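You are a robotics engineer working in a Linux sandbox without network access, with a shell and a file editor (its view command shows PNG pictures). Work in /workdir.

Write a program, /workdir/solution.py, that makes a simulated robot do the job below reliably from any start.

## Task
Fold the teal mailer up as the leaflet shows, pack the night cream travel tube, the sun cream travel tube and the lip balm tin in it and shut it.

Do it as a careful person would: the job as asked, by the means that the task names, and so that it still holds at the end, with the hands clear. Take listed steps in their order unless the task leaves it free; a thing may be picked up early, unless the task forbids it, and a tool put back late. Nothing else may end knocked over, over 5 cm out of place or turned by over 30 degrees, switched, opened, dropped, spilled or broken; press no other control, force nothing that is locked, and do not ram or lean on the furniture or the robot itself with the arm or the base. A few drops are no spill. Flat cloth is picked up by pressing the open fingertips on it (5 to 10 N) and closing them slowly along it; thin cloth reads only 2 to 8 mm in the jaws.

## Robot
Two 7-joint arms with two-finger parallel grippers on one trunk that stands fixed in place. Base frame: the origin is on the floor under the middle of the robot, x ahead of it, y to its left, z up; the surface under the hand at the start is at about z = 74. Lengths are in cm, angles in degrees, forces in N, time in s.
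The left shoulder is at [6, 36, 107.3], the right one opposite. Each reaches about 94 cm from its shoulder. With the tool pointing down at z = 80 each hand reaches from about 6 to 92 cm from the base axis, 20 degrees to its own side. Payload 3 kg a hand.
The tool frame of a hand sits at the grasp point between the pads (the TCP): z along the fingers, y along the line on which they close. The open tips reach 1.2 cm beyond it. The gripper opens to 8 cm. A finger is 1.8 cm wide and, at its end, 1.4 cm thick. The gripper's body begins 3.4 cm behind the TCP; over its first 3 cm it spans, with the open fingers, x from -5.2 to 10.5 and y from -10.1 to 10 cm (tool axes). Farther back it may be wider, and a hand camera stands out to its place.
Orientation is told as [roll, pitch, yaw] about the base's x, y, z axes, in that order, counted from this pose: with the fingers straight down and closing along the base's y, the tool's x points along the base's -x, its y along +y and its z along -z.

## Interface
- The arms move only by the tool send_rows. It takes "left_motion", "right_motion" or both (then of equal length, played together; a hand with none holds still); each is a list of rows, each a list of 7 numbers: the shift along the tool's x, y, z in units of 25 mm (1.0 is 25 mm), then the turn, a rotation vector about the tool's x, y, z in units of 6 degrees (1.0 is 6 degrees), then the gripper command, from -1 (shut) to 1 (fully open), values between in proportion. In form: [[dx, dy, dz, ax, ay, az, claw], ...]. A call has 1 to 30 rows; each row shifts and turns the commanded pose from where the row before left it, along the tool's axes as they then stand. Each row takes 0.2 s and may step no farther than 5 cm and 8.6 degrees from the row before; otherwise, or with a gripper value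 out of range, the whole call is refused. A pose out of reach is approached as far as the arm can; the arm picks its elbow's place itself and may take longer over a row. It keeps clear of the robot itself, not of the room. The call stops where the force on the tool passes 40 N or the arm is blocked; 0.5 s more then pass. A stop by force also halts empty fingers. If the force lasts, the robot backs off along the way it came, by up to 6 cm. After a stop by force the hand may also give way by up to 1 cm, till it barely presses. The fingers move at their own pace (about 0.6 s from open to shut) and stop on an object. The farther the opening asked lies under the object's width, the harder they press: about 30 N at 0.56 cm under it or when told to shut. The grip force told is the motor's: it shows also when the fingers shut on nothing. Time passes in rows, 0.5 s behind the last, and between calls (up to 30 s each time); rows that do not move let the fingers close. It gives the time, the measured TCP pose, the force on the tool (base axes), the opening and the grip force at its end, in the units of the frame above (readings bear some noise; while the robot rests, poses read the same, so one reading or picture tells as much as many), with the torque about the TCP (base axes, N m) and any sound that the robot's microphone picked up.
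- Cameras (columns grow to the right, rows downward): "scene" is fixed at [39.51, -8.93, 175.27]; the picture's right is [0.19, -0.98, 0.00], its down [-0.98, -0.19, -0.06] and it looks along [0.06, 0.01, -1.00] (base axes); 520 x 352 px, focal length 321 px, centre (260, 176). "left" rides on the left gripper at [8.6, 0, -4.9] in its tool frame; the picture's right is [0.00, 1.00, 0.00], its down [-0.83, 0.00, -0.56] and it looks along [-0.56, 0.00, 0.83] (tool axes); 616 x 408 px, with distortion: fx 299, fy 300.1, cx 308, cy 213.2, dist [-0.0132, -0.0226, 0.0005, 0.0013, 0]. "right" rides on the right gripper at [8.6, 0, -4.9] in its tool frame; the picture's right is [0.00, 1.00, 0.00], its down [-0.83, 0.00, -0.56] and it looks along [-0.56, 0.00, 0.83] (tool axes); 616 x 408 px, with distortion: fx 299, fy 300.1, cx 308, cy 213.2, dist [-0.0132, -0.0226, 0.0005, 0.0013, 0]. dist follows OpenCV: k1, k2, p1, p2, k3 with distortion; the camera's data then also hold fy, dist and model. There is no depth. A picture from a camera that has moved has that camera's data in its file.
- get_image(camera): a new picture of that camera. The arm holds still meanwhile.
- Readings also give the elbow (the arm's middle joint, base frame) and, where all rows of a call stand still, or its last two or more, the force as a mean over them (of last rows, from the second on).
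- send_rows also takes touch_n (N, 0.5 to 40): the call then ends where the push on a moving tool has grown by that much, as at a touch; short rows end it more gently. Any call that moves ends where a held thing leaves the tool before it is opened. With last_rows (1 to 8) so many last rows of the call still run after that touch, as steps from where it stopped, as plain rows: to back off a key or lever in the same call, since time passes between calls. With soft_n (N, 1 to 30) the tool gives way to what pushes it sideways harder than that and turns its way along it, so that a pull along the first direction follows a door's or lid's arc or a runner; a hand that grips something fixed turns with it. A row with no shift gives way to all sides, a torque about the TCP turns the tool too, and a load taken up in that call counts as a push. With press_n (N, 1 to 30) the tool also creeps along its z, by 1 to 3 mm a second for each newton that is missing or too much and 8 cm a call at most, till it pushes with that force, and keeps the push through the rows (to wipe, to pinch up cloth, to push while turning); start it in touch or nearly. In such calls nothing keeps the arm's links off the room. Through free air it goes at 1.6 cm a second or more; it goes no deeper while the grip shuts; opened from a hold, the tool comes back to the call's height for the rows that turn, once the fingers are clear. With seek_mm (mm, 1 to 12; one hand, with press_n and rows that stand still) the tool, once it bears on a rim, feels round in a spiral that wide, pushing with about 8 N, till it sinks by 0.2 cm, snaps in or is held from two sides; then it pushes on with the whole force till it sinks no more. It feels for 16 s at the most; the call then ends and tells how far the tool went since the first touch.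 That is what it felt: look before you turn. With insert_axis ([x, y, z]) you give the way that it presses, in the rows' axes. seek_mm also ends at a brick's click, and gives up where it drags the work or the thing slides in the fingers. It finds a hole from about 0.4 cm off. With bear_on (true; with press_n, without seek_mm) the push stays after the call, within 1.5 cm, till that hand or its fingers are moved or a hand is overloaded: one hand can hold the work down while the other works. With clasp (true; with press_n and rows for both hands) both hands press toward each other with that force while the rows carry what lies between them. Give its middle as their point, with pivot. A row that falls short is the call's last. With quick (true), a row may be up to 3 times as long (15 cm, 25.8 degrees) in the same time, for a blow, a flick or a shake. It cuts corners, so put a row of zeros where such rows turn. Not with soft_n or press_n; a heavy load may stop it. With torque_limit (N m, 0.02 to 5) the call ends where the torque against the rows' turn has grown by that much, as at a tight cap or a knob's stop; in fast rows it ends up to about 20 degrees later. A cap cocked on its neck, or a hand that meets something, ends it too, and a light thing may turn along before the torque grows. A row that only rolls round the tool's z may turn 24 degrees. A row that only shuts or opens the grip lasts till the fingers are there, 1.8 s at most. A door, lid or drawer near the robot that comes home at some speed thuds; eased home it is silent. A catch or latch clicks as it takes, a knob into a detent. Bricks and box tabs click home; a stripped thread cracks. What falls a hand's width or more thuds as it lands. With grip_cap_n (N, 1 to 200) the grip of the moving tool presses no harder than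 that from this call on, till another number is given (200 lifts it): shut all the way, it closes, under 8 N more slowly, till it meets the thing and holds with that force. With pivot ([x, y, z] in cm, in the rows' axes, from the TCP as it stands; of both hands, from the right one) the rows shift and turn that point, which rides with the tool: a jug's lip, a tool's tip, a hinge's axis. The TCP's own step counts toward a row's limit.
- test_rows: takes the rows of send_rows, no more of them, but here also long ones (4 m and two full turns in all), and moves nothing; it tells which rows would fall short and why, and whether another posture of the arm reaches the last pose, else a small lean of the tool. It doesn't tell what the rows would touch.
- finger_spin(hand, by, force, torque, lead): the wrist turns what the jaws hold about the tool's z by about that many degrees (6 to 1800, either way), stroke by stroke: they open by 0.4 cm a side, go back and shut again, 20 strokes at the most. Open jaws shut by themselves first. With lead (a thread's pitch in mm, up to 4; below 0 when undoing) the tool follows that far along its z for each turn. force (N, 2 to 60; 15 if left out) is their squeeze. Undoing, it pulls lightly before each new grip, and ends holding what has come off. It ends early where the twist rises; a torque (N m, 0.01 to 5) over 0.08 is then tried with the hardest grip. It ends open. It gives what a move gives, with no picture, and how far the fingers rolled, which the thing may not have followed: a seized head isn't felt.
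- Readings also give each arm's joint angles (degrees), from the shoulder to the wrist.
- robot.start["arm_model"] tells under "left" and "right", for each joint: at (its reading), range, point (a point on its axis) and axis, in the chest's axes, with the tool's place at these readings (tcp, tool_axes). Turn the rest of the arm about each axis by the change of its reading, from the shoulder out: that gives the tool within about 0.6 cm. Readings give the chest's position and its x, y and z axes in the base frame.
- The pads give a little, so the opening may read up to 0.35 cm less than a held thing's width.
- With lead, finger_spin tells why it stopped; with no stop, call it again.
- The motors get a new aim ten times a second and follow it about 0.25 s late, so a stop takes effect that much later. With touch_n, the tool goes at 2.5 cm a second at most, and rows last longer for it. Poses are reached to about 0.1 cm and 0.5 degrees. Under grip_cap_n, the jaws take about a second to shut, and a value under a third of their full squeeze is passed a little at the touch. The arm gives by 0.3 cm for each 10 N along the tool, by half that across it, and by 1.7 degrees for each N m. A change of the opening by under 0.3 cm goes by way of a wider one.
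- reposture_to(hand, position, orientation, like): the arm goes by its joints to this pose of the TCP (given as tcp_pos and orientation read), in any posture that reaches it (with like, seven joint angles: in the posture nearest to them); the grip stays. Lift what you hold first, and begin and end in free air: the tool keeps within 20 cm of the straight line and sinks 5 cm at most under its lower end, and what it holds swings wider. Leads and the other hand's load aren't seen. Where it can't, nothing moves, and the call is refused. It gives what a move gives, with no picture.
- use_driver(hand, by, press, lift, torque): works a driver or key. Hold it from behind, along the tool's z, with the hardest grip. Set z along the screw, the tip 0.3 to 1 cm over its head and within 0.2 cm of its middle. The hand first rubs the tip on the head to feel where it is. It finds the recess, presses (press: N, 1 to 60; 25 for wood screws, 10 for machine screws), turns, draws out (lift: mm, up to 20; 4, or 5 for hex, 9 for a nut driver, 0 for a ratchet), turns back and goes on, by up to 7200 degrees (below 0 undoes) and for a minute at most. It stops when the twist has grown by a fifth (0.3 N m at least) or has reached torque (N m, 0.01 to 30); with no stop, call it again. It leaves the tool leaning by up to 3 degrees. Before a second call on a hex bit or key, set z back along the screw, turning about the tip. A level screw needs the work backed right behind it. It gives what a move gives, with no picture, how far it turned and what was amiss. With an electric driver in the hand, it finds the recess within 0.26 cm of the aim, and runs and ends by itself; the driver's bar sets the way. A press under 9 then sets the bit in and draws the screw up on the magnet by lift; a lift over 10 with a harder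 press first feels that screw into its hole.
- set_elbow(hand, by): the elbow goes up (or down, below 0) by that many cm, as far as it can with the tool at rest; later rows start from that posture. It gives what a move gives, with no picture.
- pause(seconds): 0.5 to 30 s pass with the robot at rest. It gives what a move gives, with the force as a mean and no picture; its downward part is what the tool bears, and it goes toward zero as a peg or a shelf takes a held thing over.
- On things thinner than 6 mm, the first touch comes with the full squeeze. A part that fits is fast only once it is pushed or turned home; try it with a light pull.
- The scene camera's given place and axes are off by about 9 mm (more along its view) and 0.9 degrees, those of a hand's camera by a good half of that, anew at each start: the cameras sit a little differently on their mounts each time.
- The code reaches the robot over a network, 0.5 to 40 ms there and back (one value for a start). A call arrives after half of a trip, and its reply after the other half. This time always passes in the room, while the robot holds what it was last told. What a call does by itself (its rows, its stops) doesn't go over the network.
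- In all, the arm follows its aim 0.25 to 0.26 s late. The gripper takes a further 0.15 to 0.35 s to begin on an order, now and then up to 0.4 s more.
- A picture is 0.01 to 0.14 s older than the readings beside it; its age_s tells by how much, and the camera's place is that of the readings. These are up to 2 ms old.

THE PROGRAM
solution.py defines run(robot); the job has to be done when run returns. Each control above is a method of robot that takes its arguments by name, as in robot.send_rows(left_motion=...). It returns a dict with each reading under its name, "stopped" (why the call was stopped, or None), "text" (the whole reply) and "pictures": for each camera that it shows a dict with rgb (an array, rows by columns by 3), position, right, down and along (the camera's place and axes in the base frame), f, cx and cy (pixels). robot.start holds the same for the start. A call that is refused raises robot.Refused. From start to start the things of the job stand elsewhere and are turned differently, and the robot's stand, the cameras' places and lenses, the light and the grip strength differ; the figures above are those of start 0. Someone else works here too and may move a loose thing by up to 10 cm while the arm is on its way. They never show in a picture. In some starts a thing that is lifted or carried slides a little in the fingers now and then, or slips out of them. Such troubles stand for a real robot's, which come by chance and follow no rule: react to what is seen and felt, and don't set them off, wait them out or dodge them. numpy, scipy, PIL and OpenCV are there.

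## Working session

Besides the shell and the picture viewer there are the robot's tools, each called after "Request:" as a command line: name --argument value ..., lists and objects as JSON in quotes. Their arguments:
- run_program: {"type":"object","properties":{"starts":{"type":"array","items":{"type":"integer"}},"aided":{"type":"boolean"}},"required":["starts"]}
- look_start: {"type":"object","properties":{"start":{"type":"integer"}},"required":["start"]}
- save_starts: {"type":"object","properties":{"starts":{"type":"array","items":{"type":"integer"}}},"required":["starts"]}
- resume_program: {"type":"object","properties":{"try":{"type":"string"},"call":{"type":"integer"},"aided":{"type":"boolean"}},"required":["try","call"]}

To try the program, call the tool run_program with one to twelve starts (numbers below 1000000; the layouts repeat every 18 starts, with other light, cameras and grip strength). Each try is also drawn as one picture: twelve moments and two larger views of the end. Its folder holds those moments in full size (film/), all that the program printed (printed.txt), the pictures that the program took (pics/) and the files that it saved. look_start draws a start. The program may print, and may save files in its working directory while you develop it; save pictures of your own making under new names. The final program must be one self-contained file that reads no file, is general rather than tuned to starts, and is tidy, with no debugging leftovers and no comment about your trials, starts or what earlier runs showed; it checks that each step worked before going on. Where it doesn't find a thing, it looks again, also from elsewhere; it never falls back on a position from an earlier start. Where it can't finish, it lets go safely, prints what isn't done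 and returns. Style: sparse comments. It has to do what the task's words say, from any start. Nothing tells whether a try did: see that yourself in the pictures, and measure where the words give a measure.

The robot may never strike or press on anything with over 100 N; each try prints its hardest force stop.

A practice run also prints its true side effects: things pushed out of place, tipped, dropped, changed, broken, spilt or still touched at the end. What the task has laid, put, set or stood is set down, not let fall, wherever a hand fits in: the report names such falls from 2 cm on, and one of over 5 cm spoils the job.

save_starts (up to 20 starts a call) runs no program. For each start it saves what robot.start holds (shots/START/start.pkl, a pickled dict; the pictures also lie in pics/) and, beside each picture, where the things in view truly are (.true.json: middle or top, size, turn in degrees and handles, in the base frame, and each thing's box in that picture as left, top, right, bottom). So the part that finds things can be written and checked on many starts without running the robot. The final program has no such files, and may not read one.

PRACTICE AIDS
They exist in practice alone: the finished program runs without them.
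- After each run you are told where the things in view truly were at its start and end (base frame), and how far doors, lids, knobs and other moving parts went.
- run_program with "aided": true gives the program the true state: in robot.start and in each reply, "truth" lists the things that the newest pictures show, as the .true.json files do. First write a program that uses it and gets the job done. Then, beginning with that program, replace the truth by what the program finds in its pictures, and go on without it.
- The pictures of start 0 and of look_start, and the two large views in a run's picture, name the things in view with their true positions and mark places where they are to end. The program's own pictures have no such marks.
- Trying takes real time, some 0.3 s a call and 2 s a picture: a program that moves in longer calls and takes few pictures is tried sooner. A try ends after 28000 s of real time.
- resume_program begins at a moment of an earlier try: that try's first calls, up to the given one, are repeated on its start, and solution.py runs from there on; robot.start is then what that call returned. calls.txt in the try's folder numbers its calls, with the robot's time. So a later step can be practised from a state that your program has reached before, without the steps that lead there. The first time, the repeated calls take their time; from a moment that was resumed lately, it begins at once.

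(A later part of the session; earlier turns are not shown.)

```bash
cd /workdir; cat src/90_job.py
```

```text
def ears(s):
    return [('back ear', s), ('front ear', s)]


def side(s):
    return [('outer', s), ('top', s), ('inner', s)]


class Job:
    # Poses for a round of pictures: x, y to the hand's side, height, heading of the camera, lean.
    ROUND = ((44, 21, 34, 180, 0), (55, 25, 30, 90, 0), (58, 21, 30, 0, 0), (55, 22, 19, 90, -22), (52, 30, 17, 90, 20))

    def __init__(self, robot):
        self.H = Hands(robot)
        self.fixes = {h: np.zeros(7) for h in SIDE}
        self.box, self.table, self.z = None, None, 74.0
        self.guesses, self.creases = [], []
        self.items, self.packed = {}, set()
        self.left_to_do = ['folding the mailer', *(f'packing the {name}' for name in SLOTS), 'shutting the lid']

    def snap(self, h):
        return View(h, self.H.call('get_image', camera=h)['pictures'][h], self.H.width(h), self.fixes[h])

    def pictures(self, x, y, z, swing, tilt, middle=0):
        """Takes a picture with each hand, from poses that mirror each other."""
        poses = {h: (vec(x, middle + y * s, self.z + z), lean(level(s * swing), tilt)) for h, s in SIDE.items()}
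        self.H.move({h: [(*pose, None), (*pose, 8)] for h, pose in poses.items()}, miss=np.inf)
        if swing == 90 and not tilt:
            for h, pose in poses.items():
                self.H.straighten(h, *pose)
        return [self.snap(h) for h in SIDE]

    def survey(self):
        """Finds the blank, and by it the errors of the hand cameras; then the table and the items."""
        views = self.pictures(*self.ROUND[0])
        for pose in self.ROUND[1:3] + (None,):
            box = locate(views, search(views, Frame((60, 0, self.z), 0), 27, range(-180, 180, 10), 3))
            if box.misfit < .1:
                break
            if pose is None:
                raise GiveUp('the blank was not found')
            views += self.pictures(*pose)
        for pose in self.ROUND[len(views) // 2:]:
            views += self.pictures(*pose, np.clip(box.world(MIDDLE)[1], -8, 8))
        box = refine(views, box, fixes=[*self.fixes.values()], widths=(12, 8, 5, 3, 2, 1.2, .8, .8), height=1)
        self.items = {name: item for name in SLOTS if (item := find_item(views, name, box.origin[2]))}
        self.z = self.feel_table(box, Table(views, box, self.items.values()))
        self.box = refine(views, box.moved((self.z - box.origin[2]) * Z), fixes=[*self.fixes.values()], widths=(3, 2, 1.2, .8, .8))
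        self.items = {name: item for name in SLOTS if (item := find_item(views, name, self.z))}
        self.table = Table(views, self.box, self.items.values())
        self.home = Frame((max(54, self.table.edge.origin[0] + 9), 0, self.z), -90)
        log('survey z %.2f vision %.2f edge' % (self.z, box.origin[2]), self.table.edge.origin[0], self.table.edge.yaw, self.box.fit)  #DBG
        report(self, 'survey')  #DBG

    def feel_table(self, box, table):
        taken = np.vstack([*spots(box, BORDERS), *spots(box, FACES), *(spine(*named) for named in self.items.items())])
        places = [vec(x, y, table.z) for x in range(46, 68, 2) for y in range(18, 50, 2)]
        p = max(places, key=lambda p: min(apart(p, taken) - 3, table.room(p, standing=True)[0], 7) - abs(p[1] - 30) / 50)
        self.H.go('left', (p + 14 * Z, lean(Y), 0), *eased(p + 2.3 * Z, lean(Y), 0), may_stop=True)
        self.H.stay('left', 13, press_n=5, may_stop=True)
        z, force = self.H.point('left')[2], self.H.force('left')[2]
        self.H.away({'left': 16 * Z})
        return z if force > 2.5 and abs(z - table.z) < .8 else table.z

    def expect(self, *outcomes, also=()):
        """Notes what the next action should do to the creases, the likeliest outcome first."""
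        self.guesses = [self.box.bent(angles) for angles in (*outcomes, {})]
        self.creases = list(dict.fromkeys([*outcomes[0], *also]))

    def look(self):
        """Finds the mailer and the angles of the creases that were worked on."""
        guesses, self.guesses = self.guesses or [self.box], []
        x, y, _ = guesses[0].world((0, 3, 0))
        views = self.pictures(np.clip(x - 6, 46, 62), 26, 30, 90, 0, np.clip(y, -10, 10))
        for pose in (self.ROUND[0], self.ROUND[2], None):
            self.box = best_fit(views, guesses, self.creases)
            report(self, 'look')  #DBG
            if self.box.misfit < .06:
                return
            if pose:
                views += self.pictures(*pose)
                guesses += [search(views, self.box, 21, range(-180, 180, 12), 3)]
        raise GiveUp('the mailer does not look as it should')

    def draw_back(self):
        """Lets go and takes both hands out of the box."""
        H = self.H
        for h in sorted(SIDE, key=lambda h: h == H.bearing):
            H.aim[h] = H.pose(h)
            if H.aim[h][0][2] < self.z + 25:
                try:
                    H.away({h: .3 * Z})
                    H.stay(h, 3, min(H.width(h) + 2, 8))
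                    H.away({h: -8 * H.aim[h][1][:, 2]}, step=1)
                    H.away({h: max(self.z + 24 - H.aim[h][0][2], 1) * Z}, step=2)
                except Trouble as trouble:
                    print(f'The {h} hand is hindered: {trouble}')

    def until(self, what, done, act, tries=4):
        """Acts and looks until the check holds."""
        for _ in range(tries):
            if done():
                return
            log('==', what, 't=%.0f' % self.H.read['time_s'])  #DBG
            try:
                act()
                self.look()
            except Trouble as trouble:
                print(f'Trouble with {what}: {trouble}')
                log('!! trouble', str(trouble)[:150]); st(self.H, 'trouble', self.box)  #DBG
                self.draw_back()
                self.look()
        if not done():
            raise GiveUp(f'{what} did not succeed')

    def is_at(self, goal, reach, turn):
        miss = abs(goal.local(self.box.origin))
        return bool((miss[:2] < reach).all() and abs(wrap(self.box.yaw - goal.yaw)) < turn)

    def locked(self, s):
        return min(map(self.box.angle, ('front', 'back', ('outer', s)))) > 78 and sum(map(self.box.angle, side(s))) > 235

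    def bring(self, goal, reach=(2.5, 2), turn=5):
        def act():
            self.guesses = [Frame(goal.origin, goal.yaw, self.box.angles), self.box]
            drag(self.H, self.box, goal, not self.locked(1))

        self.until('moving the mailer', lambda: self.is_at(goal, reach, turn), act)

    def find(self, name, views=()):
        """Looks for an item in these pictures, then from all round."""
        item = find_item(views, name, self.z)
        for pose in ((55, 25, 30, 90, 0), (44, 36, 32, 180, 0), (64, 36, 30, 0, 0), (44, 16, 34, 180, 0), (55, 44, 32, 90, -12)):
            if item is None:
                self.draw_back()
                item = find_item(self.pictures(*pose), name, self.z)
        if item is None:
            raise GiveUp(f'the {name} was not found')
        self.items[name] = item
        report_item(self, name)  #DBG
        return item

    def others(self, name):
        return np.vstack([99 * Y, *(spine(other, item) for other, item in self.items.items() if other not in {name, *self.packed})])

    def pick(self, name):
        """Grips an item after a last look from above; gives the hand and where the item lies in the tool frame."""
        H, item = self.H, self.items.get(name) or self.find(name)
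        for _ in range(4):
            h = 'left' if item.origin[1] > 0 else 'right'
            p, R = grip_pose(h, name, item, self.others(name))
            H.go(h, *[(p + 13 * Z, R, 7)] * 2)
            before, item = item, self.find(name, [self.snap(h)])
            if norm(item.origin - before.origin) < 2.5 and norm(H.aim[h][0] - p) < 14:
                break
        p, R = grip_pose(h, name, item, self.others(name))
        H.go(h, (p + 3 * Z, R, 7))
        if not H.go(h, (p, R, 7), step=.5, touch_n=6):
            raise Trouble(f'a finger came down on the {name}')
        H.stay(h, 5, 0)
        held(self, h, name, 'gripped')  #DBG
        self.check_grip(h, name)
        return h, R.T @ (item.origin - H.pose(h)[0]) * (1, 0, 1)

    def check_grip(self, h, name):
        if abs(self.H.width(h) - ITEMS[name][2]) > .7:
            raise Trouble(f'the {name} is not in the fingers')

    def park(self, name, sweep):
        H = self.H
        h, inside = self.pick(name)
        item, others = self.items[name], self.others(name)
        place, R = parking_place(name, item, others, sweep, self.table), lean(-X)
        up = (1 if apart(np.linspace(item.origin, place.origin, 20), others) > 10 else 3.2) * Z
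        p = place.origin - R @ inside
        H.go(h, (H.aim[h][0] + up, H.aim[h][1], 0), (p + up, R, 0), (p + .1 * Z, R, 0), step=2)
        held(self, h, name, 'parked')  #DBG
        self.check_grip(h, name)
        H.stay(h, 3, 7)
        H.go(h, *[(p + 13 * Z, R, 7)] * 2)
        self.find(name, [self.snap(h)])

    def clear_items(self, goal):
        for name in SLOTS:
            if name not in self.items:
                self.find(name)
        sweep = np.linspace(self.box.world(MIDDLE), goal.world(MIDDLE), 8)
        for name in sorted(SLOTS, key=lambda name: -abs(self.items[name].origin[1])):
            self.until(f'clearing the {name} away', lambda: abs(self.items[name].origin[1]) > 35.5 and apart(self.items[name].origin, sweep) > 31.5,
                       lambda: self.park(name, sweep), 4)

    def push_to(self, goal):
        def stroke():
            to, places = plan_push(self.box, goal, self.table)
            log('   push to', to.origin, to.yaw, places)  #DBG
            self.guesses = [between(self.box, to, t).bent(self.box.angles) for t in (1, .5, 0)]
            push_blank(self.H, self.box, to, places)

        self.until('pushing the blank to the table edge', lambda: self.is_at(goal, (2.5, .6), 4), stroke, 16)

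    def fold_walls(self):
        edge = self.table.edge
        at_front, at_back = Frame(edge.world((8.6, 0, 0)), edge.yaw - 90), Frame((min(edge.origin[0] + 14, 55), 2, self.z), -155)

        def front():
            self.push_to(at_front)
            self.expect({'front': 70})
            fold_front(self.H, self.box)

        def back():
            self.bring(at_back, (1.5, 1.5), 4)
            self.expect({'back': 65}, also=['front', 'lid'])
            fold_back(self.H, self.box)

        self.clear_items(at_front)
        self.until('the front wall', lambda: self.box.angle('front') > 55, front)
        self.until('the back wall', lambda: self.box.angle('back') > 52, back)

    def fold_ears(self, h):
        s = -SIDE[h]

        def act():
            self.bring(self.home)
            self.expect(dict.fromkeys(ears(s), 74), also=['front', 'back'])
            hold_front(self.H, OTHER[h], self.box, -5.4 * s, 28)
            for name, way in zip(ears(s), (back_ear_way, front_ear_way)):
                if self.box.angle(name) < 55:
                    self.H.go(h, *way(self.box, s), step=1.5)
                    st(self.H, name[0], self.box, [h])  #DBG
            self.H.away({h: self.box.R @ vec(10 * s, 0, 8)})
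            release_front(self.H, OTHER[h], self.box, True)

        self.until(f'the {h} ears', lambda: min(map(self.box.angle, ears(s))) > 55, act)

    def fold_sides(self):
        H = self.H

        def rolled(s):
            self.expect(dict.fromkeys(['front', 'back', *ears(s), *side(s)], 89), dict(zip(side(s), (48, 39, 62))), also=ears(-s))

        def loosen():
            self.bring(self.home)
            self.expect({('outer', 1): 45}, also=['front', 'back'])
            hold_front(H, 'left', self.box, -5)
            lift_side(H, 'right', self.box)
            H.go('right', *raise_way(self.box, 1, (75, 60, 45, 38)), across(self.box, 1, 21, -1.5, 12, 20, 0, 1.4))
            release_front(H, 'left', self.box, True)

        def first():
            self.until('loosening the right side', lambda: self.box.angle(('outer', 1)) > 28, loosen)
            self.bring(self.home)
            rolled(1)
            hold_front(H, 'right', self.box, 0, tilt=0)
            brace(H, self.box)
            release_front(H, 'right', self.box, False)
            roll_side(H, 'right', self.box)
            H.away({'left': 1.5 * Z})
            H.away({'left': self.box.R @ vec(-8, 0, 6)})

        def second():
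            self.bring(self.home)
            rolled(-1)
            hold_front(H, 'right', self.box, 5)
            roll_side(H, 'left', self.box)
            release_front(H, 'right', self.box, False)

        self.until('the right side wall', lambda: self.locked(1), first)
        self.until('the left side wall', lambda: self.locked(-1), second)

    def inspect(self, name):
        """Looks into the box, notes whether the item is in it and gives the places that are taken."""
        h = 'left' if SLOTS[name][0] < 0 else 'right'
        self.H.go(h, *[self.box.put((SLOTS[name][0] / 2, -1.5, z), lean(-Y, 3)) for z in (14, 12)], (*self.box.put((0, -1.5, 12), lean(-Y, 3))[:2], 8))
        view = self.snap(h)
        areas = {other: covered(view, self.box, other) for other in SLOTS}
        known = sum(AREAS[other] for other in self.packed - {name} if ITEMS[other][1] is ITEMS[name][1])
        log('   inspect', name, len(areas[name]) / 9, known)  #DBG
        if len(areas[name]) / 9 > known + .45 * AREAS[name]:
            self.packed.add(name)
        return h, np.unique(np.vstack([*areas.values()]), axis=0)

    def put_in(self, name, x, y):
        H, box, R = self.H, self.box, lean(-Y, 3)
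        h, inside = self.pick(name)
        source, gripped = H.aim[h], seat(self.snap(h), name)
        outside, floor = -SIDE[h] * 20, 2.63 - inside[2]

        def pose(x, y, z):
            return box.put((x, y, z), R, 0, inside)

        def height():
            return box.local(H.point(h, inside))[2]

        def firm():
            self.check_grip(h, name)
            now = seat(self.snap(h), name)
            held(self, h, name, 'seat %d %d' % (gripped, now))  #DBG
            return abs(now - gripped) < 12

        low = 1.2 if apart(np.linspace(self.items[name].origin, box.world((outside, -2, 0)), 20), self.others(name)) > 10 else 3.2
        H.go(h, (source[0] + low * Z, source[1], 0), pose(outside * 1.15, -2, low), step=2)
        self.check_grip(h, name)
        H.go(h, pose(outside, -2, 7.3), pose(x, min(y, -1), 7.3), pose(x, y - .2, 6.6), step=2)
        for shift in (0, .5, -.5):
            if not firm():
                break
            H.go(h, pose(x, y + shift, 6.6))
            H.go(h, pose(x, y + shift, floor), step=.5, touch_n=6)
            held(self, h, name, 'in')  #DBG
            self.check_grip(h, name)
            if height() < floor + 1.1:
                H.stay(h, 3, H.width(h) + .9)
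                H.go(h, box.put((x, min(y - .5, -1), 10), R))
                return h
            H.away({h: (6.6 - height()) * Z})
        H.go(h, pose(x, min(y, -1), 8.5), pose(outside, -2, 8.5), (source[0] + 3.5 * Z, source[1], 0), step=2)
        H.go(h, (*source, 0), step=.5, touch_n=4)
        raise Trouble(f'the {name} was put back, as it did not go in cleanly')

    def pack(self, name):
        def act():
            self.bring(self.home)
            self.creases = ['lid']
            h, taken = self.inspect(name)
            if name not in self.packed:
                self.H.go(h, self.box.put((-26 * SIDE[h], -3, 22), lean(-Y)))
                used = self.put_in(name, *free_slot(name, taken))
                if used != h:
                    self.H.go(used, self.box.put((-26 * SIDE[used], -3, 22), lean(-Y)))
                self.inspect(name)

        self.until(f'packing the {name}', lambda: name in self.packed, act, 5)

    def fold_wing(self, h):
        wing = 'wing', -SIDE[h]

        def act():
            self.bring(self.home)
            self.expect({wing: 96}, also=['lid'])
            hold_front(self.H, OTHER[h], self.box, .5 * SIDE[h], 6, 2.7)
            fold_wing(self.H, h, self.box)
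            self.H.go(h, self.box.put((-26 * SIDE[h], -4, 29), lean(-SIDE[h] * X)))
            release_front(self.H, OTHER[h], self.box, False)

        self.until(f'the {h} wing', lambda: self.box.angle(wing) > 86, act)

    def shut(self):
        def act():
            self.bring(self.home, (2.5, 1.2), 4)
            self.expect({'lid': 90, 'tuck': 90}, {'lid': 47, 'tuck': 45}, {'lid': 20, 'tuck': 40})
            upright = self.box.angle('lid') < 36
            if upright:
                fold_tuck(self.H, self.box)
            shut_lid(self.H, self.box.moved(self.box.R @ Y * .3 * upright), upright)

        self.until('the lid', lambda: self.box.angle('lid') > 84, act, 4)

    def work(self):
        self.survey()
        self.fold_walls()
        for h in SIDE:
            self.fold_ears(h)
        self.fold_sides()
        self.left_to_do.pop(0)
        for name in SLOTS:
            self.pack(name)
            self.left_to_do.pop(0)
        for h in SIDE:
            self.fold_wing(h)
        self.shut()


def run(robot):
    job = Job(robot)
    try:
        job.work()
        print('The mailer is folded, packed and shut.')
        log('DONE t=%.0f' % job.H.read['time_s'])  #DBG
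    except (GiveUp, Trouble) as reason:
        log('GIVE UP', reason)  #DBG
        job.draw_back()
        print(f'Stopped: {reason}. Not done: {", ".join(job.left_to_do)}.')
```

```bash
cd /workdir; cat src/30_vision.py src/35_things.py; cat dev/aid.py dev/common.py; cat dev/L dev/b dev/m dev/ed.py
```

```text
class View:
    """A hand camera's picture; fix is the error of that camera's mount (turn, shift, focal scale)."""

    def __init__(self, hand, picture, width, fix):
        self.hand, self.fix, self.data = hand, fix, picture
        self.rgb = cv2.GaussianBlur(np.asarray(picture['rgb'], np.float32), (0, 0), .7)
        self.size = self.rgb.shape[1::-1]
        self.axes = np.column_stack([picture[k] for k in ('right', 'down', 'along')])
        self.free = np.zeros(self.rgb.shape[:2], np.uint8)
        self.free[4:-4, 4:-4] = 1
        for s in (1, -1):
            finger = [(x, s * (width / 2 + y), z) for x in (-1.5, 1.5) for y, z in ((-.5, 1.7), (2, 1.7), (3.4, -1.5), (3.4, -3), (-.5, -3))]
            self.paint(self.free, cv2.convexHull(np.float32(self.lens((np.array(finger) - CAMERA_AT) @ CAMERA_AXES))), 0)
        r, g, b = self.rgb.transpose(2, 0, 1)
        self.teal = ((g - r > .1 * (g + r) + 2) & (b - r > .04 * (b + r))).astype(np.uint8)
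        self.solid = filled(self.teal)
        self.gap = distance(1 - self.solid) - distance(self.solid) + self.solid - .5

    @staticmethod
    def paint(image, outline, value):
        cv2.fillPoly(image, [np.int32(np.clip(outline, -2000, 2000).reshape(-1, 2) * 16)], value, shift=4)

    def pose(self):
        return self.data['position'] + self.axes @ self.fix[3:6], self.axes @ from_rotvec(self.fix[:3])

    def lens(self, q):
        d = self.data
        x, y = (np.clip(q[..., i] / np.maximum(q[..., 2], 1e-3), -1.4, 1.4) for i in (0, 1))
        k1, k2, p1, p2, k3 = d.get('dist', np.zeros(5))
        rr = np.minimum(x * x + y * y, 2)
        k = (1 + rr * (k1 + rr * (k2 + rr * k3))) * (1 + self.fix[6] / 100)
        return np.stack([d['cx'] + d['f'] * (x * k + 2 * p1 * x * y + p2 * (rr + 2 * x * x)),
                         d['cy'] + d.get('fy', d['f']) * (y * k + 2 * p2 * x * y + p1 * (rr + 2 * y * y))], -1) - .5

    def project(self, points):
        at, axes = self.pose()
        return self.lens((points - at) @ axes)

    @staticmethod
    def sample(image, pixels):
        return map_coordinates(image, [pixels[..., 1], pixels[..., 0]], np.float32, order=1)

    def cast(self, pixels, z):
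        """Where the rays through these pixels meet the height z."""
        d, (at, axes), k = self.data, self.pose(), 1 + self.fix[6] / 100
        K = np.array([[d['f'] * k, 0, d['cx']], [0, d.get('fy', d['f']) * k, d['cy']], [0, 0, 1]])
        flat = cv2.undistortPoints(np.float64(pixels).reshape(-1, 1, 2) + .5, K, np.float64(d.get('dist', np.zeros(5))))[:, 0]
        rays = np.column_stack([flat, np.ones(len(flat))]) @ axes.T
        return at + rays * ((z - at[2]) / np.minimum(rays[:, 2], -.05))[:, None]


def distance(mask):
    return cv2.distanceTransform(np.uint8(mask), cv2.DIST_L2, cv2.DIST_MASK_PRECISE)


def disc(size):
    return cv2.getStructuringElement(cv2.MORPH_ELLIPSE, (size, size))


def filled(mask):
    mask = cv2.morphologyEx(mask, cv2.MORPH_CLOSE, disc(5))
    return cv2.drawContours(mask, cv2.findContours(mask, cv2.RETR_EXTERNAL, cv2.CHAIN_APPROX_SIMPLE)[0], -1, 1, -1)


def along_outline(outline, step=.6):
    corners = np.array(outline + outline[:1], float)
    return np.vstack([a + (b - a) * (np.arange(n)[:, None] + .5) / n
                      for a, b in zip(corners, corners[1:]) for n in [int(norm(b - a) / step) + 1]])


def inside_outline(outline, step=2.2):
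    corners = np.float32(outline)
    spans = [np.arange(a + ((b - a) % step) / 2, b, step) for a, b in zip(corners.min(0), corners.max(0))]
    return np.array([(x, y) for x in spans[0] for y in spans[1] if cv2.pointPolygonTest(corners, (float(x), float(y)), False) >= 0]).reshape(-1, 2)


CORNERS = {name: np.array(panel[3], float) for name, panel in PANELS.items()}
BORDERS = {name: along_outline(panel[3]) for name, panel in PANELS.items()}
FACES = {name: inside_outline(panel[3]) for name, panel in PANELS.items()}


def spots(box, which, eye=None):
    """Points of the panels in the base frame; with eye, on the faces that are turned to it."""
    out = []
    for name, (R, t) in folded(box.angles).items():
        R, t = box.R @ R, box.world(t)
        z = .15 if eye is None else .3 * (R[:, 2] @ (eye - t) > 0)
        out.append(which[name] @ R[:, :2].T + z * R[:, 2] + t)
    return out


def drawn(view, box):
    panels = spots(box, CORNERS, view.pose()[0])
    pixels, image = view.project(np.vstack(panels)), np.zeros_like(view.free)
    for outline in np.split(pixels, np.cumsum([len(p) for p in panels])[:-1]):
        view.paint(image, outline, 1)
    return filled(image)


def mismatch(views, box, scale=None):
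    """The share of the mailer's outline area on which pictures and model disagree."""
    wrong = area = 0
    for view in views:
        model = drawn(view, box)
        near = cv2.dilate(model, np.ones((61, 61))) if scale is None else 1
        wrong += np.minimum(abs(view.gap[((model ^ view.solid) & view.free & near) > 0]) / 3, 1).sum()
        area += (model & view.free).sum()
    return wrong / (scale or max(area, 1))


def search(views, box, reach, turns, step):
    """The place within reach where most of the model falls on teal."""
    grid = np.arange(-reach, reach + .01, step)
    shifts = np.array([(x, y, 0) for x in grid for y in grid])
    best = (-np.inf, box)
    for turn in turns:
        turned = box.turned(box.origin, turn)
        points, score = np.vstack(spots(turned, FACES))[None] + shifts[:, None], 0
        for view in views:
            pixels = np.clip(view.project(points), 0, np.subtract(view.size, 1)).astype(int)
            score = score + np.where(view.free, view.solid, .6)[pixels[..., 1], pixels[..., 0]].mean(1)
        score = score - 2e-4 * np.linalg.norm(shifts, axis=1) - 2e-5 * abs(turn)
        best = max(best, (score.max(), turned.moved(shifts[score.argmax()])), key=lambda b: b[0])
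    return best[1]


def scan(views, box, names):
    """Tries each crease through its whole range."""
    for name in names:
        now = box.angles.get(name, 0)
        tries = [box.bent({name: a}) for a in [now, *range(-15, 125, 15)]]
        box = min(tries, key=lambda b: mismatch(views, b, 1) + .6 * abs(b.angles[name] - now))
    return box


def refine(views, box, names=(), fixes=(), widths=(8, 5, 3, 2, 1.2, .8, .8, .8), height=0):
    """Lays the model's outline on the pictures'; fixes are camera errors to be found along with it."""
    start = np.r_[box.origin, box.yaw, [box.angles.get(n, 0) for n in names], np.ravel(fixes)]
    prior = np.r_[start[:4 + len(names)], np.zeros(7 * len(fixes))]
    spread = np.r_[20, 20, max(height, 1e-3), 30, [8] * len(names), [.6, .6, .6, .6, .6, .6, .3] * len(fixes)]

    def made(p):
        for fix, new in zip(fixes, p[4 + len(names):].reshape(-1, 7)):
            fix[:] = new
        return Frame(p[:3], p[3], {**box.angles, **dict(zip(names, p[4:]))})

    def pixels(b):
        return [v.project(np.vstack(spots(b, BORDERS, v.pose()[0]))) for v in views]

    p = start
    for width in widths:
        b = made(p)
        used = [(v.sample(distance(drawn(v, b)), uv) < 1.7) & (v.sample(v.free, uv) > .99) for v, uv in zip(views, pixels(b))]

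        def misses(q):
            return np.concatenate([v.sample(v.gap, uv[u]) for v, uv, u in zip(views, pixels(made(q)), used)])

        r = misses(p)
        steps = np.minimum(spread / 8, np.r_[.1, .1, .1, .3, np.ones(len(p) - 4)])
        J = np.column_stack([(misses(p + d) - r) / d.sum() for d in np.diag(steps)])
        w = .3 / (1 + (r / width) ** 2) ** 2
        p = p - np.linalg.solve(J.T @ (w[:, None] * J) + np.diag(spread ** -2.), J.T @ (w * r) + (p - prior) / spread ** 2)
    box = made(p)
    box.fit = float(np.mean(abs(r) < 1.5)) if len(r) > 40 else 0
    return box


def locate(views, box, names=()):
    """The mailer's place and the angles of the named creases, starting from where it is thought to be."""
    found = refine(views, box, names)
    if found.fit < .85 or mismatch(views, found) > .01:
        coarse = search(views, search(views, box, 13.5, range(-48, 49, 8), 1.5), 1.5, range(-6, 7, 3), .5)
        for start in (found, refine(views, coarse, widths=(5, 3, 2, 1.2))):
            other = refine(views, scan(views, start, names), names)
            found = min(found, other, key=lambda b: mismatch(views, b, 1))
    found.misfit = mismatch(views, found)
    return found


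def best_fit(views, guesses, names):
    """The best of the guesses once refined; where none fits well, the best of a wider search."""
    found = min((refine(views, guess, names) for guess in guesses), key=lambda box: mismatch(views, box, 1))
    if found.fit < .8 or mismatch(views, found) > .012:
        found = min(found, locate(views, found, names), key=lambda box: mismatch(views, box, 1))
    found.misfit = mismatch(views, found)
    return found


class Table:
    """The near edge of the table top and the room on it, told by the colour around the blank."""
    STEP, CORNER = .25, vec(15, -80)

    def __init__(self, views, box, items):
        self.z = box.origin[2]
        cells = np.stack(np.meshgrid(np.arange(380), np.arange(640), indexing='ij'), -1) * self.STEP + self.CORNER
        points, bare, seen = np.dstack([cells, np.full(cells.shape[:2], self.z)]), 0, 0
        for view in views:
            off = distance(1 - drawn(view, box))
            ring = (off > 8) & (off < 45) & (view.free > 0)
            if ring.sum() > 2000:
                tint = np.log(cv2.GaussianBlur(view.rgb, (0, 0), 1) + 8)
                tint -= np.median(tint[ring], 0)
                alike = np.linalg.norm(tint - tint.mean(2, keepdims=True), axis=2) < .05
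                pixels = view.project(points)
                shown = view.sample(view.free, pixels) > .5
                bare, seen = bare + shown * view.sample(np.uint8(alike), pixels), seen + shown
        parts = cv2.connectedComponentsWithStats(cv2.morphologyEx(np.uint8(bare > .45 * seen), cv2.MORPH_OPEN, disc(7)))
        top = np.isin(parts[1], 1 + np.flatnonzero(parts[2][1:, cv2.CC_STAT_AREA] * self.STEP ** 2 > 150))
        loose = np.zeros(top.shape, np.uint8)
        for outline in spots(box, CORNERS):
            View.paint(loose, self.cell(outline)[:, ::-1], 1)
        loose = cv2.dilate(loose, disc(7))
        for item in items:
            cv2.circle(loose, np.int32(self.cell(item.origin)[::-1]), int(8 / self.STEP), 1, -1)
        first = top.argmax(0)
        use = np.flatnonzero((first > 3) & (abs(cells[0, :, 1]) < 45))
        use = use[(loose[first[use] - 3, use] == 0) & (seen[first[use] - 3, use] > 0)]
        if len(use) < 60:
            raise Trouble('the table edge was not found')
        slope, x = siegelslopes(cells[first[use], use, 0] - self.STEP / 2, cells[0, use, 1])
        self.edge = Frame((x, 0, self.z), -np.degrees(np.arctan(slope)))
        before = self.edge.local(points)[..., 0] < 1
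        clear = cv2.morphologyEx(top | loose | before, cv2.MORPH_CLOSE, disc(15))
        self.clear, self.support = distance(clear) * self.STEP, distance(clear & ~before) * self.STEP

    def cell(self, p):
        return (np.asarray(p)[..., :2] - self.CORNER) / self.STEP

    def room(self, points, standing=False):
        """The distance to the nearest fixed thing or table end; with standing, also to the near edge."""
        cells = self.cell(points).reshape(-1, 2)
        return map_coordinates(self.support if standing else self.clear, cells.T, order=1)


def ring(radius, centre, u, v):
    return [centre + radius * (u * cos(a) + v * sin(a)) for a in range(0, 360, 20)]


def golden(r, g, b):
    return r - b > .27 * (r + b) + 3


def violet(r, g, b):
    return b - g > .1 * (b + g) + 3


# The coloured part of each item, lying with its cap towards x; the colour test; the width in the jaws.
TUBE = np.array(ring(1.25, vec(2.9, 0, 1.27), Y, Z)[:10] + [(-5, -1.9, .1), (-5, 1.9, .1)])
TIN = np.array(ring(2.2, .1 * Z, X, Y) + ring(2.2, 1.75 * Z, X, Y))
ITEMS = {'lip balm tin': (TIN, golden, 4.3), 'sun cream tube': (TUBE, golden, 2.9), 'night cream tube': (TUBE, violet, 2.9)}
AREAS = {'lip balm tin': 15, 'sun cream tube': 22, 'night cream tube': 22}


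def coloured(view, name):
    r, g, b = view.rgb.transpose(2, 0, 1)
    return filled(cv2.morphologyEx(np.uint8(ITEMS[name][1](r, g, b) & (r > g) & (view.free > 0)), cv2.MORPH_OPEN, disc(3)))


def shape(points):
    """The convex outline of points seen from above, its middle and the heading of its long axis."""
    outline = cv2.convexHull(np.float32(points[:, :2]))
    m = cv2.moments(outline)
    return outline, vec(m['m10'], m['m01'], 0) / max(m['m00'], 1e-6), heading((m['mu20'] - m['mu02'], 2 * m['mu11'])) / 2


def sightings(view, name, floor):
    """The places at which coloured patches could be this item, with their likeness."""
    model, eye, z = ITEMS[name][0], view.pose()[0], floor + 1
    inside = cv2.erode(view.free, disc(5))
    for contour in cv2.findContours(coloured(view, name), cv2.RETR_EXTERNAL, cv2.CHAIN_APPROX_NONE)[0]:
        pixels = contour[:, 0]
        if cv2.contourArea(contour) < 120 or not inside[pixels[:, 1], pixels[:, 0]].all():
            continue
        seen, middle, axis = shape(view.cast(pixels, z))
        options = []
        for yaw in (axis, axis + 180) if model is TUBE else (0,):
            item = Frame(middle + floor * Z, yaw)
            for _ in range(4):
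                rays = item.world(model) - eye
                outline, centre, long = shape(eye + rays * ((z - eye[2]) / rays[:, 2])[:, None])
                item = item.moved(middle - centre).turned(middle, wrap(2 * (axis - long)) / 2 if model is TUBE else 0)
            both = cv2.intersectConvexConvex(seen, outline)[0]
            item.likeness = both / (cv2.contourArea(seen) + cv2.contourArea(outline) - both)
            item.range = norm(item.origin - eye) ** 2 / (eye[2] - floor)
            options.append((view.sample(view.rgb[..., 2], view.project(item.world([(4.2, 0, 1.6), (4.6, 0, 1.6)]))).mean(), item))
        yield max(options, key=lambda option: option[0])[1]


def find_item(views, name, floor):
    found = [item for view in views for item in sightings(view, name, floor) if item.likeness > .7]
    return max(found, key=lambda item: item.likeness - item.range / 300, default=None)
# ---- development aids
np.set_printoptions(precision=2, suppress=True, linewidth=200)
N0 = 0; Hands.n = 0
LOG = open('log.txt', 'w')
def log(*a): print(*a, file=LOG, flush=True)
SHORT = {'front wall':'F','back wall':'B','lid':'L','tuck flap':'T','left front ear':'lfe','right front ear':'rfe','left back ear':'lbe','right back ear':'rbe',
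 'left outer wall':'lo','left wall top':'lt','left inner wall':'li','right outer wall':'ro','right wall top':'rt','right inner wall':'ri','left lid wing':'lw','right lid wing':'rw'}
def things(H):
    t = H.read.get('truth') or []
    if isinstance(t, dict): t = t.get('things', t)
    return {x['name']: x for x in t}
def true_box(H):
    m = things(H)['teal mailer']; return Frame([*m['centre'][:2], 74.0], m['yaw'])
def st(H, tag='', M=None, show=('left', 'right'), pt=TIP):
    t = things(H); out = f"[{getattr(H,'n',N0)}] {tag}"
    M = M or Frame([0, 0, 74], 0)
    for h in show:
        out += f" {h[0]}:{np.round(M.local(H.point(h, pt)),1)} f{np.round(H.force(h)@M.R,1)} w{H.width(h):.1f}"
    if 'teal mailer' in t: m = t['teal mailer']; out += f" M{m['centre']},{m['yaw']:.1f},{m['tilt']:.0f}"
    out += ' ' + ' '.join(f"{v}={t['teal mailer '+k]['now']:.0f}" for k, v in SHORT.items() if 'teal mailer '+k in t and abs(t['teal mailer '+k]['now']) > 1.5)
    log(out)
ARM={'left': {'at': [6.18, -19.6, 7.76, 139.62, 3.01, 59.86, 12.01], 'point': [[6.0, 36.0, 0.0], [6.0, 36.0, 0.0], [-4.54, 37.14, 29.77], [3.0, 35.21, 32.51], [39.43, 27.03, 20.35], [39.43, 27.03, 20.35], [48.04, 25.2, 9.65]], 'axis': [[0.0, 0.0, -1.0], [0.1077, 0.9942, 0.0], [0.3336, -0.0361, -0.942], [0.2331, 0.9714, 0.0453], [-0.8459, 0.1796, 0.5023], [0.2076, 0.9782, -0.0001], [0.0002, 0.0, 1.0]]}, 'right': {'at': [7.69, -3.58, 4.97, 124.08, 0.36, 59.49, 12.44], 'point': [[6.0, -36.0, 0.0], [6.0, -36.0, 0.0], [4.04, -36.26, 31.54], [12.08, -34.46, 32.05], [48.46, -26.36, 19.66], [48.46, -26.36, 19.66], [57.05, -24.46, 8.96]], 'axis': [[0.0, 0.0, 1.0], [-0.1338, 0.991, 0.0], [-0.0619, -0.0084, 0.9981], [-0.219, 0.9757, -0.0054], [0.8412, 0.186, -0.5078], [-0.2159, 0.9764, 0.0], [-0.0001, 0.0, -1.0]]}}
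def spheres(H,h):
    m=ARM[h]; q=np.array(H.read[h+'_joint angles'])-m['at']; R=np.eye(3); t=np.zeros(3); P=[];A=[]
    for a,p,d in zip(np.array(m['axis']),np.array(m['point']),q):
        P.append(R@p+t+[0,0,107.3]); A.append(R@a); T=rot(a,d); R,t=R@T,t+R@(p-T@p)
    w=P[5]; inn=-SIDE[h]*A[5]; back=unit(P[3]-w); p,Rt=H.pose(h); up=-Rt[:,2]; f=p+10*up
    S=[('l5',w+7.2*inn,5.8),('l6',w-1*inn,5.2),('l6',f+10.7*up+1*up,4.8),('l6',f+14.5*up,4.5),('l7',f+4*up,4.6),('elb',P[3],7.5)]
    S+=[('fin',w+9*inn+k*back,3) for k in(6,10,14)]+[('fore',w+k*back+(3 if k<20 else 0)*inn,5.5) for k in(18,24,30)]
    S+=[('body',p+Rt@[0,y,z],2.6) for y in(-7.8,-4,0,4,7.8) for z in(-5.8,-8)]+[('blk',p+Rt@[-3.6,0,-6.5],2),('cam',p+Rt@[8.7,0,-5.6],2.3),('cam',p+Rt@[5,0,-9],1.5)]
    S+=[('fing',p+Rt@[0,s*(H.width(h)/2+.7),z],.9) for s in(1,-1) for z in(.4,-1,-2.5)]
    return S
def gap(H):
    return min((norm(a[1]-b[1])-a[2]-b[2],a[0],b[0]) for a in spheres(H,'left') for b in spheres(H,'right'))
_call = Hands.call
def call(self, name, **args):
    r = _call(self, name, **args); self.n = getattr(self, 'n', N0) + 1
    ex = [l[:300] for l in r['text'].split('\n') if name != 'get_image' and not l.startswith(('left_', 'right_', 'time_s', 'chest', 'taken', 'stops so')) and 'joints allow' not in l and l.strip()]
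    g=gap(self)
    if g[0]<2 and name!='get_image': ex.append('ARMS gap %.1f %s %s'%g)
    if any('reach' in e or 'ARMS' in e for e in ex): ex.append('q '+' '.join(str(np.round(self.read[h+'_joint angles']).astype(int).tolist()).replace(' ','') for h in SIDE))
    if ex: log(f'  ({self.n})', ' | '.join(ex))
    return r
Hands.call = call
TN={'lip balm tin':'lip balm tin','sun cream tube':'sun cream travel tube','night cream tube':'night cream travel tube'}
def tname(n):
    if isinstance(n,str): return {'front':'front wall','back':'back wall','lid':'lid','tuck':'tuck flap'}[n]
    return ('right ' if n[1]>0 else 'left ')+{'outer':'outer wall','top':'wall top','inner':'inner wall','wing':'lid wing'}.get(n[0],n[0])
def report(J,tag):
    b=J.box; t=things(J.H); out=f"[{J.H.n}] {tag} {b.origin[:2].round(1)} {b.yaw:.1f} fit{b.fit:.2f} mis{getattr(b,'misfit',0):.3f}"
    if 'teal mailer' in t:
        m=t['teal mailer']; out+=f" err{(b.origin-m['centre'])[:2].round(1)} {wrap(b.yaw-m['yaw']):.1f}"+(f" TILT{m['tilt']}" if m['tilt']>1 else '')
    for n in J.creases: out+=f" {SHORT[tname(n)]}={b.angle(n):.0f}/{t.get('teal mailer '+tname(n),{}).get('now',np.nan):.0f}"
    log(out)
    import pickle; J.looks=getattr(J,'looks',[])+[dict(n=J.H.n,origin=b.origin,yaw=b.yaw,angles=b.angles,creases=J.creases,truth=t)]
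    pickle.dump(dict(fixes=J.fixes,looks=J.looks,z=J.z,items={n:(i.origin,i.yaw) for n,i in J.items.items()},packed=J.packed,edge=J.table.edge.origin),open('state.pkl','wb'))
def report_item(J,name):
    i=J.items[name]; t=things(J.H).get(TN[name]); out=f"[{J.H.n}] {name[:5]} at {i.origin[:2].round(1)} {i.yaw:.0f} like{i.likeness:.2f}"
    if t: out+=f" err{i.local([*t['centre'][:2],0])[:2].round(1)}"+(f" {wrap(i.yaw-t['yaw']+90):.0f}" if 'tube' in name else '')
    log(out)
def held(J,h,name,tag):
    H=J.H
    t=things(H).get(TN[name]); p,R=H.pose(h); out=f"[{H.n}] {name[:5]} {tag} w{H.width(h):.2f} fz{H.force(h)[2]:.1f}"
    if t: out+=f" inhand{(R.T@(t['centre']-p)).round(1)} tilt{t['tilt']:.0f}"+(f" box{J.box.local(t['centre']).round(1)}" if tag in('in','left') else '')
    log(out)

def resumed(robot,run,n,packed=(),look=True):
    import pickle,types
    S=pickle.load(open(f'/workdir/runs/{run}/state.pkl','rb')); J=Job(robot); J.H.n=n
    for h in SIDE: J.fixes[h][:]=S['fixes'][h]
    L=[l for l in S['looks'] if l['n']<=n][-1]; J.z=S['z']; J.box=Frame(L['origin'],L['yaw'],L['angles']); J.box.fit=1; J.creases=L['creases']
    J.items={k:Frame(*v) for k,v in S['items'].items()}; J.packed=set(packed); J.table=types.SimpleNamespace(edge=Frame(S['edge'],0))
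    J.home=Frame((max(54,S['edge'][0]+9),0,J.z),-90); J.survey=lambda:None; J.clear_items=lambda g:None
    if look: J.look()
    return J
def finish(J,f=None):
    try: (f or J.work)(); log('DONE t=%.0f'%J.H.read['time_s'])
    except (GiveUp,Trouble) as e: log('GIVE UP',e)
#!/bin/bash
# dev/L RUN START [grep pattern] [width]
for d in /workdir/runs/$1_start${2:-*}/; do echo "## $(basename $d) $(tail -1 $d/calls.txt)"; cat $d/log.txt | sed 's/np.float64//g; s/array//g; s/the force on the tool passed its limit/FORCE/; s/ (the readings are from after the stop); the commanded pose is now the measured one//; s/hand out of reach, approached as far as the arm can: row[0-9, ]*/SHORT/; s/ (1 is at the shoulder)//; s/  */ /g; s/\[ /[/g; s/ \]/]/g' | sed -E "${Q:+s, [lr]([fb]e|[oti])=[0-9]+( |$),\2,g; s, [lr]([fb]e|[oti])=[0-9]+( |$),\2,g}" | grep -E "${3:-.}" | cut -c1-${4:-240}; grep -A12 Traceback $d/printed.txt | tail -6; done
#!/bin/bash
cd /workdir; cat src/*.py dev/aid.py dev/common.py ${1:-dev/t.py} > solution.py; python3 -m py_compile solution.py
#!/usr/bin/env python3
import sys,glob,os,cv2,numpy as np
a=sys.argv[1:]
d=sorted(glob.glob('/workdir/runs/*/'),key=os.path.getmtime)[-1]
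if a and a[0].startswith('r='): d=sorted(glob.glob('/workdir/runs/'+a.pop(0)[2:]+'*/'))[-1]
fs=sorted(glob.glob(d+'pics/*.png'))
fs=[f for f in fs if not os.path.basename(f).startswith('000')]
if a and a[0].startswith('c='): c=a.pop(0)[2:]; fs=[f for f in fs if c in os.path.basename(f)]
if a and a[0].startswith('f='): d2=a.pop(0)[2:]; fs=sorted(glob.glob(d+d2))
if a: fs=eval('fs['+a[0]+']') if ':' in a[0] else [fs[int(i)] for i in a[0].split(',')]
ims=[]
for f in fs:
    im=cv2.imread(f)
    if 'scene' not in f and '/pics/' in f: im=im[::-1,::-1]
    im=cv2.resize(im,(616,408)); cv2.putText(im,os.path.basename(f)[:-4],(5,400),0,.6,(0,0,255),2); ims.append(im)
n=len(ims); c=1 if n==1 else 2 if n in(2,4) else 3 if n<=9 else 4
while len(ims)%c: ims.append(np.zeros_like(ims[0]))
o=np.vstack([np.hstack(ims[i:i+c]) for i in range(0,len(ims),c)])
W=int(a[1]) if len(a)>1 else 1400
if o.shape[1]>W: o=cv2.resize(o,None,fx=W/o.shape[1],fy=W/o.shape[1],interpolation=cv2.INTER_AREA)
cv2.imwrite('/workdir/pics/m.png',o)
def sub(p,a,b):
    p=f(p); s=open(p).read(); assert s.count(a)==1,(p,a,s.count(a)); open(p,'w').write(s.replace(a,b))
def span(p,a,b,new):
    p=f(p); s=open(p).read(); i=s.index(a); j=s.index(b,i) if b else len(s); open(p,'w').write(s[:i]+new+s[j:])
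def f(p):
    import glob
    return glob.glob(f'/workdir/src/{p}*.py')[0] if '/' not in p else p
```

```bash
cd /workdir; Q=1 dev/L 059 0 . 220 | tail -50; ls runs/059_start0 runs/059_start0/film runs/059_start0/pics; cat runs/059_start0/calls.txt | sed -n 95,115p
```

```text
## 059_start0 173 400.6 s get_image
[82] look [44.5 2.] -155.0 fit0.99 mis0.004 err[-0. 0.1] 0.0 F=70/67
== the back wall t=151
[87] tipped l:[-3.7 -6.7 7.7] f[-0.2 0.7 -0.4] w0.3 r:[-3.5 29.3 1.2] f[0.2 -0.2 0.5] w0.0 M[44.0, 1.7, 77.9],-155.0,15 F=69
 torque [0.01 -0.12 0.03] [('tuck flap', [54.4, -20.5, 78.6]), ('left lid wing', [60.0, -9.2, 81.0])]
[89] lowered l:[-5.1 -6.7 3.] f[0.5 -0.3 -0.5] w0.3 r:[-3.5 25.6 1.2] f[-0.6 1.1 0.2] w0.0 M[44.5, 2.0, 74.6],-155.0,4 F=72 B=2 L=2
[90] opened l:[-5.1 -6.6 3.] f[-0.2 0.3 -0.3] w4.0 r:[-3.5 25.6 1.2] f[0.4 -1. -0.3] w0.0 M[44.5, 2.0, 74.5],-155.0,4 F=67 B=2 L=2
[91] away l:[-7. -9.6 12.9] f[-0.2 0.8 0.1] w4.0 r:[-3.5 25.6 1.2] f[-0.4 0.1 -1.4] w0.0 M[44.5, 2.1, 74.5],-155.0,4 F=67 B=2 L=2
[93] under l:[-14.3 -1.5 0.7] f[1.5 -3. 13.1] w4.5 r:[-3.5 25.6 1.2] f[-0.9 0.6 -1.2] w0.0 M[44.3, 2.4, 74.2],-155.0,0 F=66 B=5 L=4
[96] back over l:[-14.3 -1.4 0.7] f[1.3 -1.5 12.8] w4.5 r:[4. -5.8 11.4] f[-0.3 0.9 -0.7] w0.0 M[44.3, 2.4, 74.2],-155.0,0 F=66 L=7
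[101] look [44.3 2.5] -155.0 fit0.95 mis0.005 err[0. 0.1] -0.0 B=70/71 F=69/66 L=3/1
== the left ears t=200
== moving the mailer t=200
[105] dragged r:[0.1 -5.6 2.7] f[-1. -1.2 4.1] w0.3 M[57.5, 2.3, 74.2],-90.0,0 F=21 B=136 L=55 T=-101 rbe=-3
[111] look [58.3 2.] -89.3 fit0.89 mis0.052 err[0. 0.2] -0.3 B=80/nan F=41/nan L=34/34
== moving the mailer t=220
[115] dragged r:[-0.3 -5.4 3.3] f[-1.2 0.9 14.8] w0.7 M[56.5, 0.2, 74.2],-90.0,0 F=58 B=77 L=34
[121] look [56. 0.3] -90.7 fit0.88 mis0.091 err[0.1 0.2] 0.3 B=76/nan F=56/nan L=35/nan
[124] look [55.9 0.2] -90.6 fit0.84 mis0.068 err[0. 0.1] 0.4 B=76/nan F=57/nan L=34/34
[127] look [55.9 0.2] -90.7 fit0.82 mis0.048 err[-0. 0.1] 0.3 B=77/nan F=57/nan L=33/34
[131] hold r:[5.4 -5.3 3.8] f[-0.5 1.5 10.4] w0.3 M[56.3, 0.0, 74.1],-91.0,0 F=89 B=75 L=33 T=-56
[133] back ear l:[-8.7 2.4 9.2] f[-0.6 -0.2 -0.8] w2.6 M[56.3, -0.2, 74.1],-91.0,0 F=89 B=60 L=25 lw=49
[135] front ear l:[-11.9 -2.5 10.1] f[-0. 0.4 -0.4] w0.0 M[56.2, -0.1, 74.1],-91.0,0 F=89 B=60 lw=49
[142] look [55.9 0.] -91.0 fit0.84 mis0.035 err[-0. 0.1] 0.0 lbe=75/70 lfe=83/79 F=57/nan B=57/nan
== the right ears t=314
[146] hold l:[-5.4 -5.4 3.4] f[1.9 0.1 12.] w0.2 M[56.1, 0.0, 74.2],-91.0,0 F=89 B=64 L=26 lw=49
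[149] back ear r:[8.8 2.4 9.2] f[-0.2 0.1 0.4] w2.6 M[56.1, 0.1, 74.2],-91.0,0 F=90 rw=57
[151] front ear r:[11.9 -2.5 9.9] f[-0.6 -0. 0.1] w0.0 M[56.1, 0.1, 74.1],-91.0,0 F=90
[159] look [55.8 0.2] -91.1 fit0.74 mis0.032 err[0. 0.2] -0.1 rbe=-18/nan rfe=89/79 F=57/nan B=44/nan
== the right ears t=362
[163] hold l:[-5.4 -5.5 3.7] f[0.2 1.8 9.6] w0.3 M[56.1, 0.2, 74.1],-92.0,0 F=89 B=20 L=43 lw=49
[166] back ear r:[8.8 2.4 9.] f[0.6 0.1 -0.1] w2.6 M[56.0, 0.3, 74.2],-92.0,0 F=89 rw=57
[173] look [55.7 0.4] -91.3 fit0.75 mis0.032 err[0. 0.1] -0.3 rbe=-17/nan rfe=89/79 F=57/nan B=46/nan
GIVE UP the right ears did not succeed
runs/059_start0:
calls.txt
film
film.png
log.txt
pics
printed.txt
solution.py
state.pkl

runs/059_start0/film:
00_150s.png
01_161s.png
02_184s.png
03_200s.png
04_227s.png
05_240s.png
06_276s.png
07_295s.png
08_332s.png
09_351s.png
10_390s.png
11_401s.png

runs/059_start0/pics:
100_right.json
100_right.png
102_left.json
102_left.png
103_right.json
103_right.png
125_left.json
125_left.png
126_right.json
126_right.png
136_left.json
136_left.png
137_right.json
137_right.png
148_left.json
148_left.png
149_right.json
149_right.png
151_left.json
151_left.png
152_right.json
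152_right.png
155_left.json
155_left.png
156_right.json
156_right.png
173_left.json
173_left.png
174_right.json
174_right.png
192_left.json
192_left.png
193_right.json
193_right.png
208_left.json
208_left.png
209_right.json
209_right.png
95 185.6 s send_rows
96 189.0 s send_rows
97 192.1 s send_rows
98 193.7 s send_rows
99 199.8 s send_rows
100 199.9 s get_image
101 199.9 s get_image
102 204.9 s send_rows
103 206.1 s send_rows
104 207.8 s send_rows
105 212.2 s send_rows
106 213.5 s send_rows
107 215.1 s send_rows
108 216.4 s send_rows
109 219.8 s send_rows
110 219.8 s get_image
111 219.9 s get_image
112 226.8 s send_rows
113 228.3 s send_rows
114 230.1 s send_rows
115 231.4 s send_rows
```

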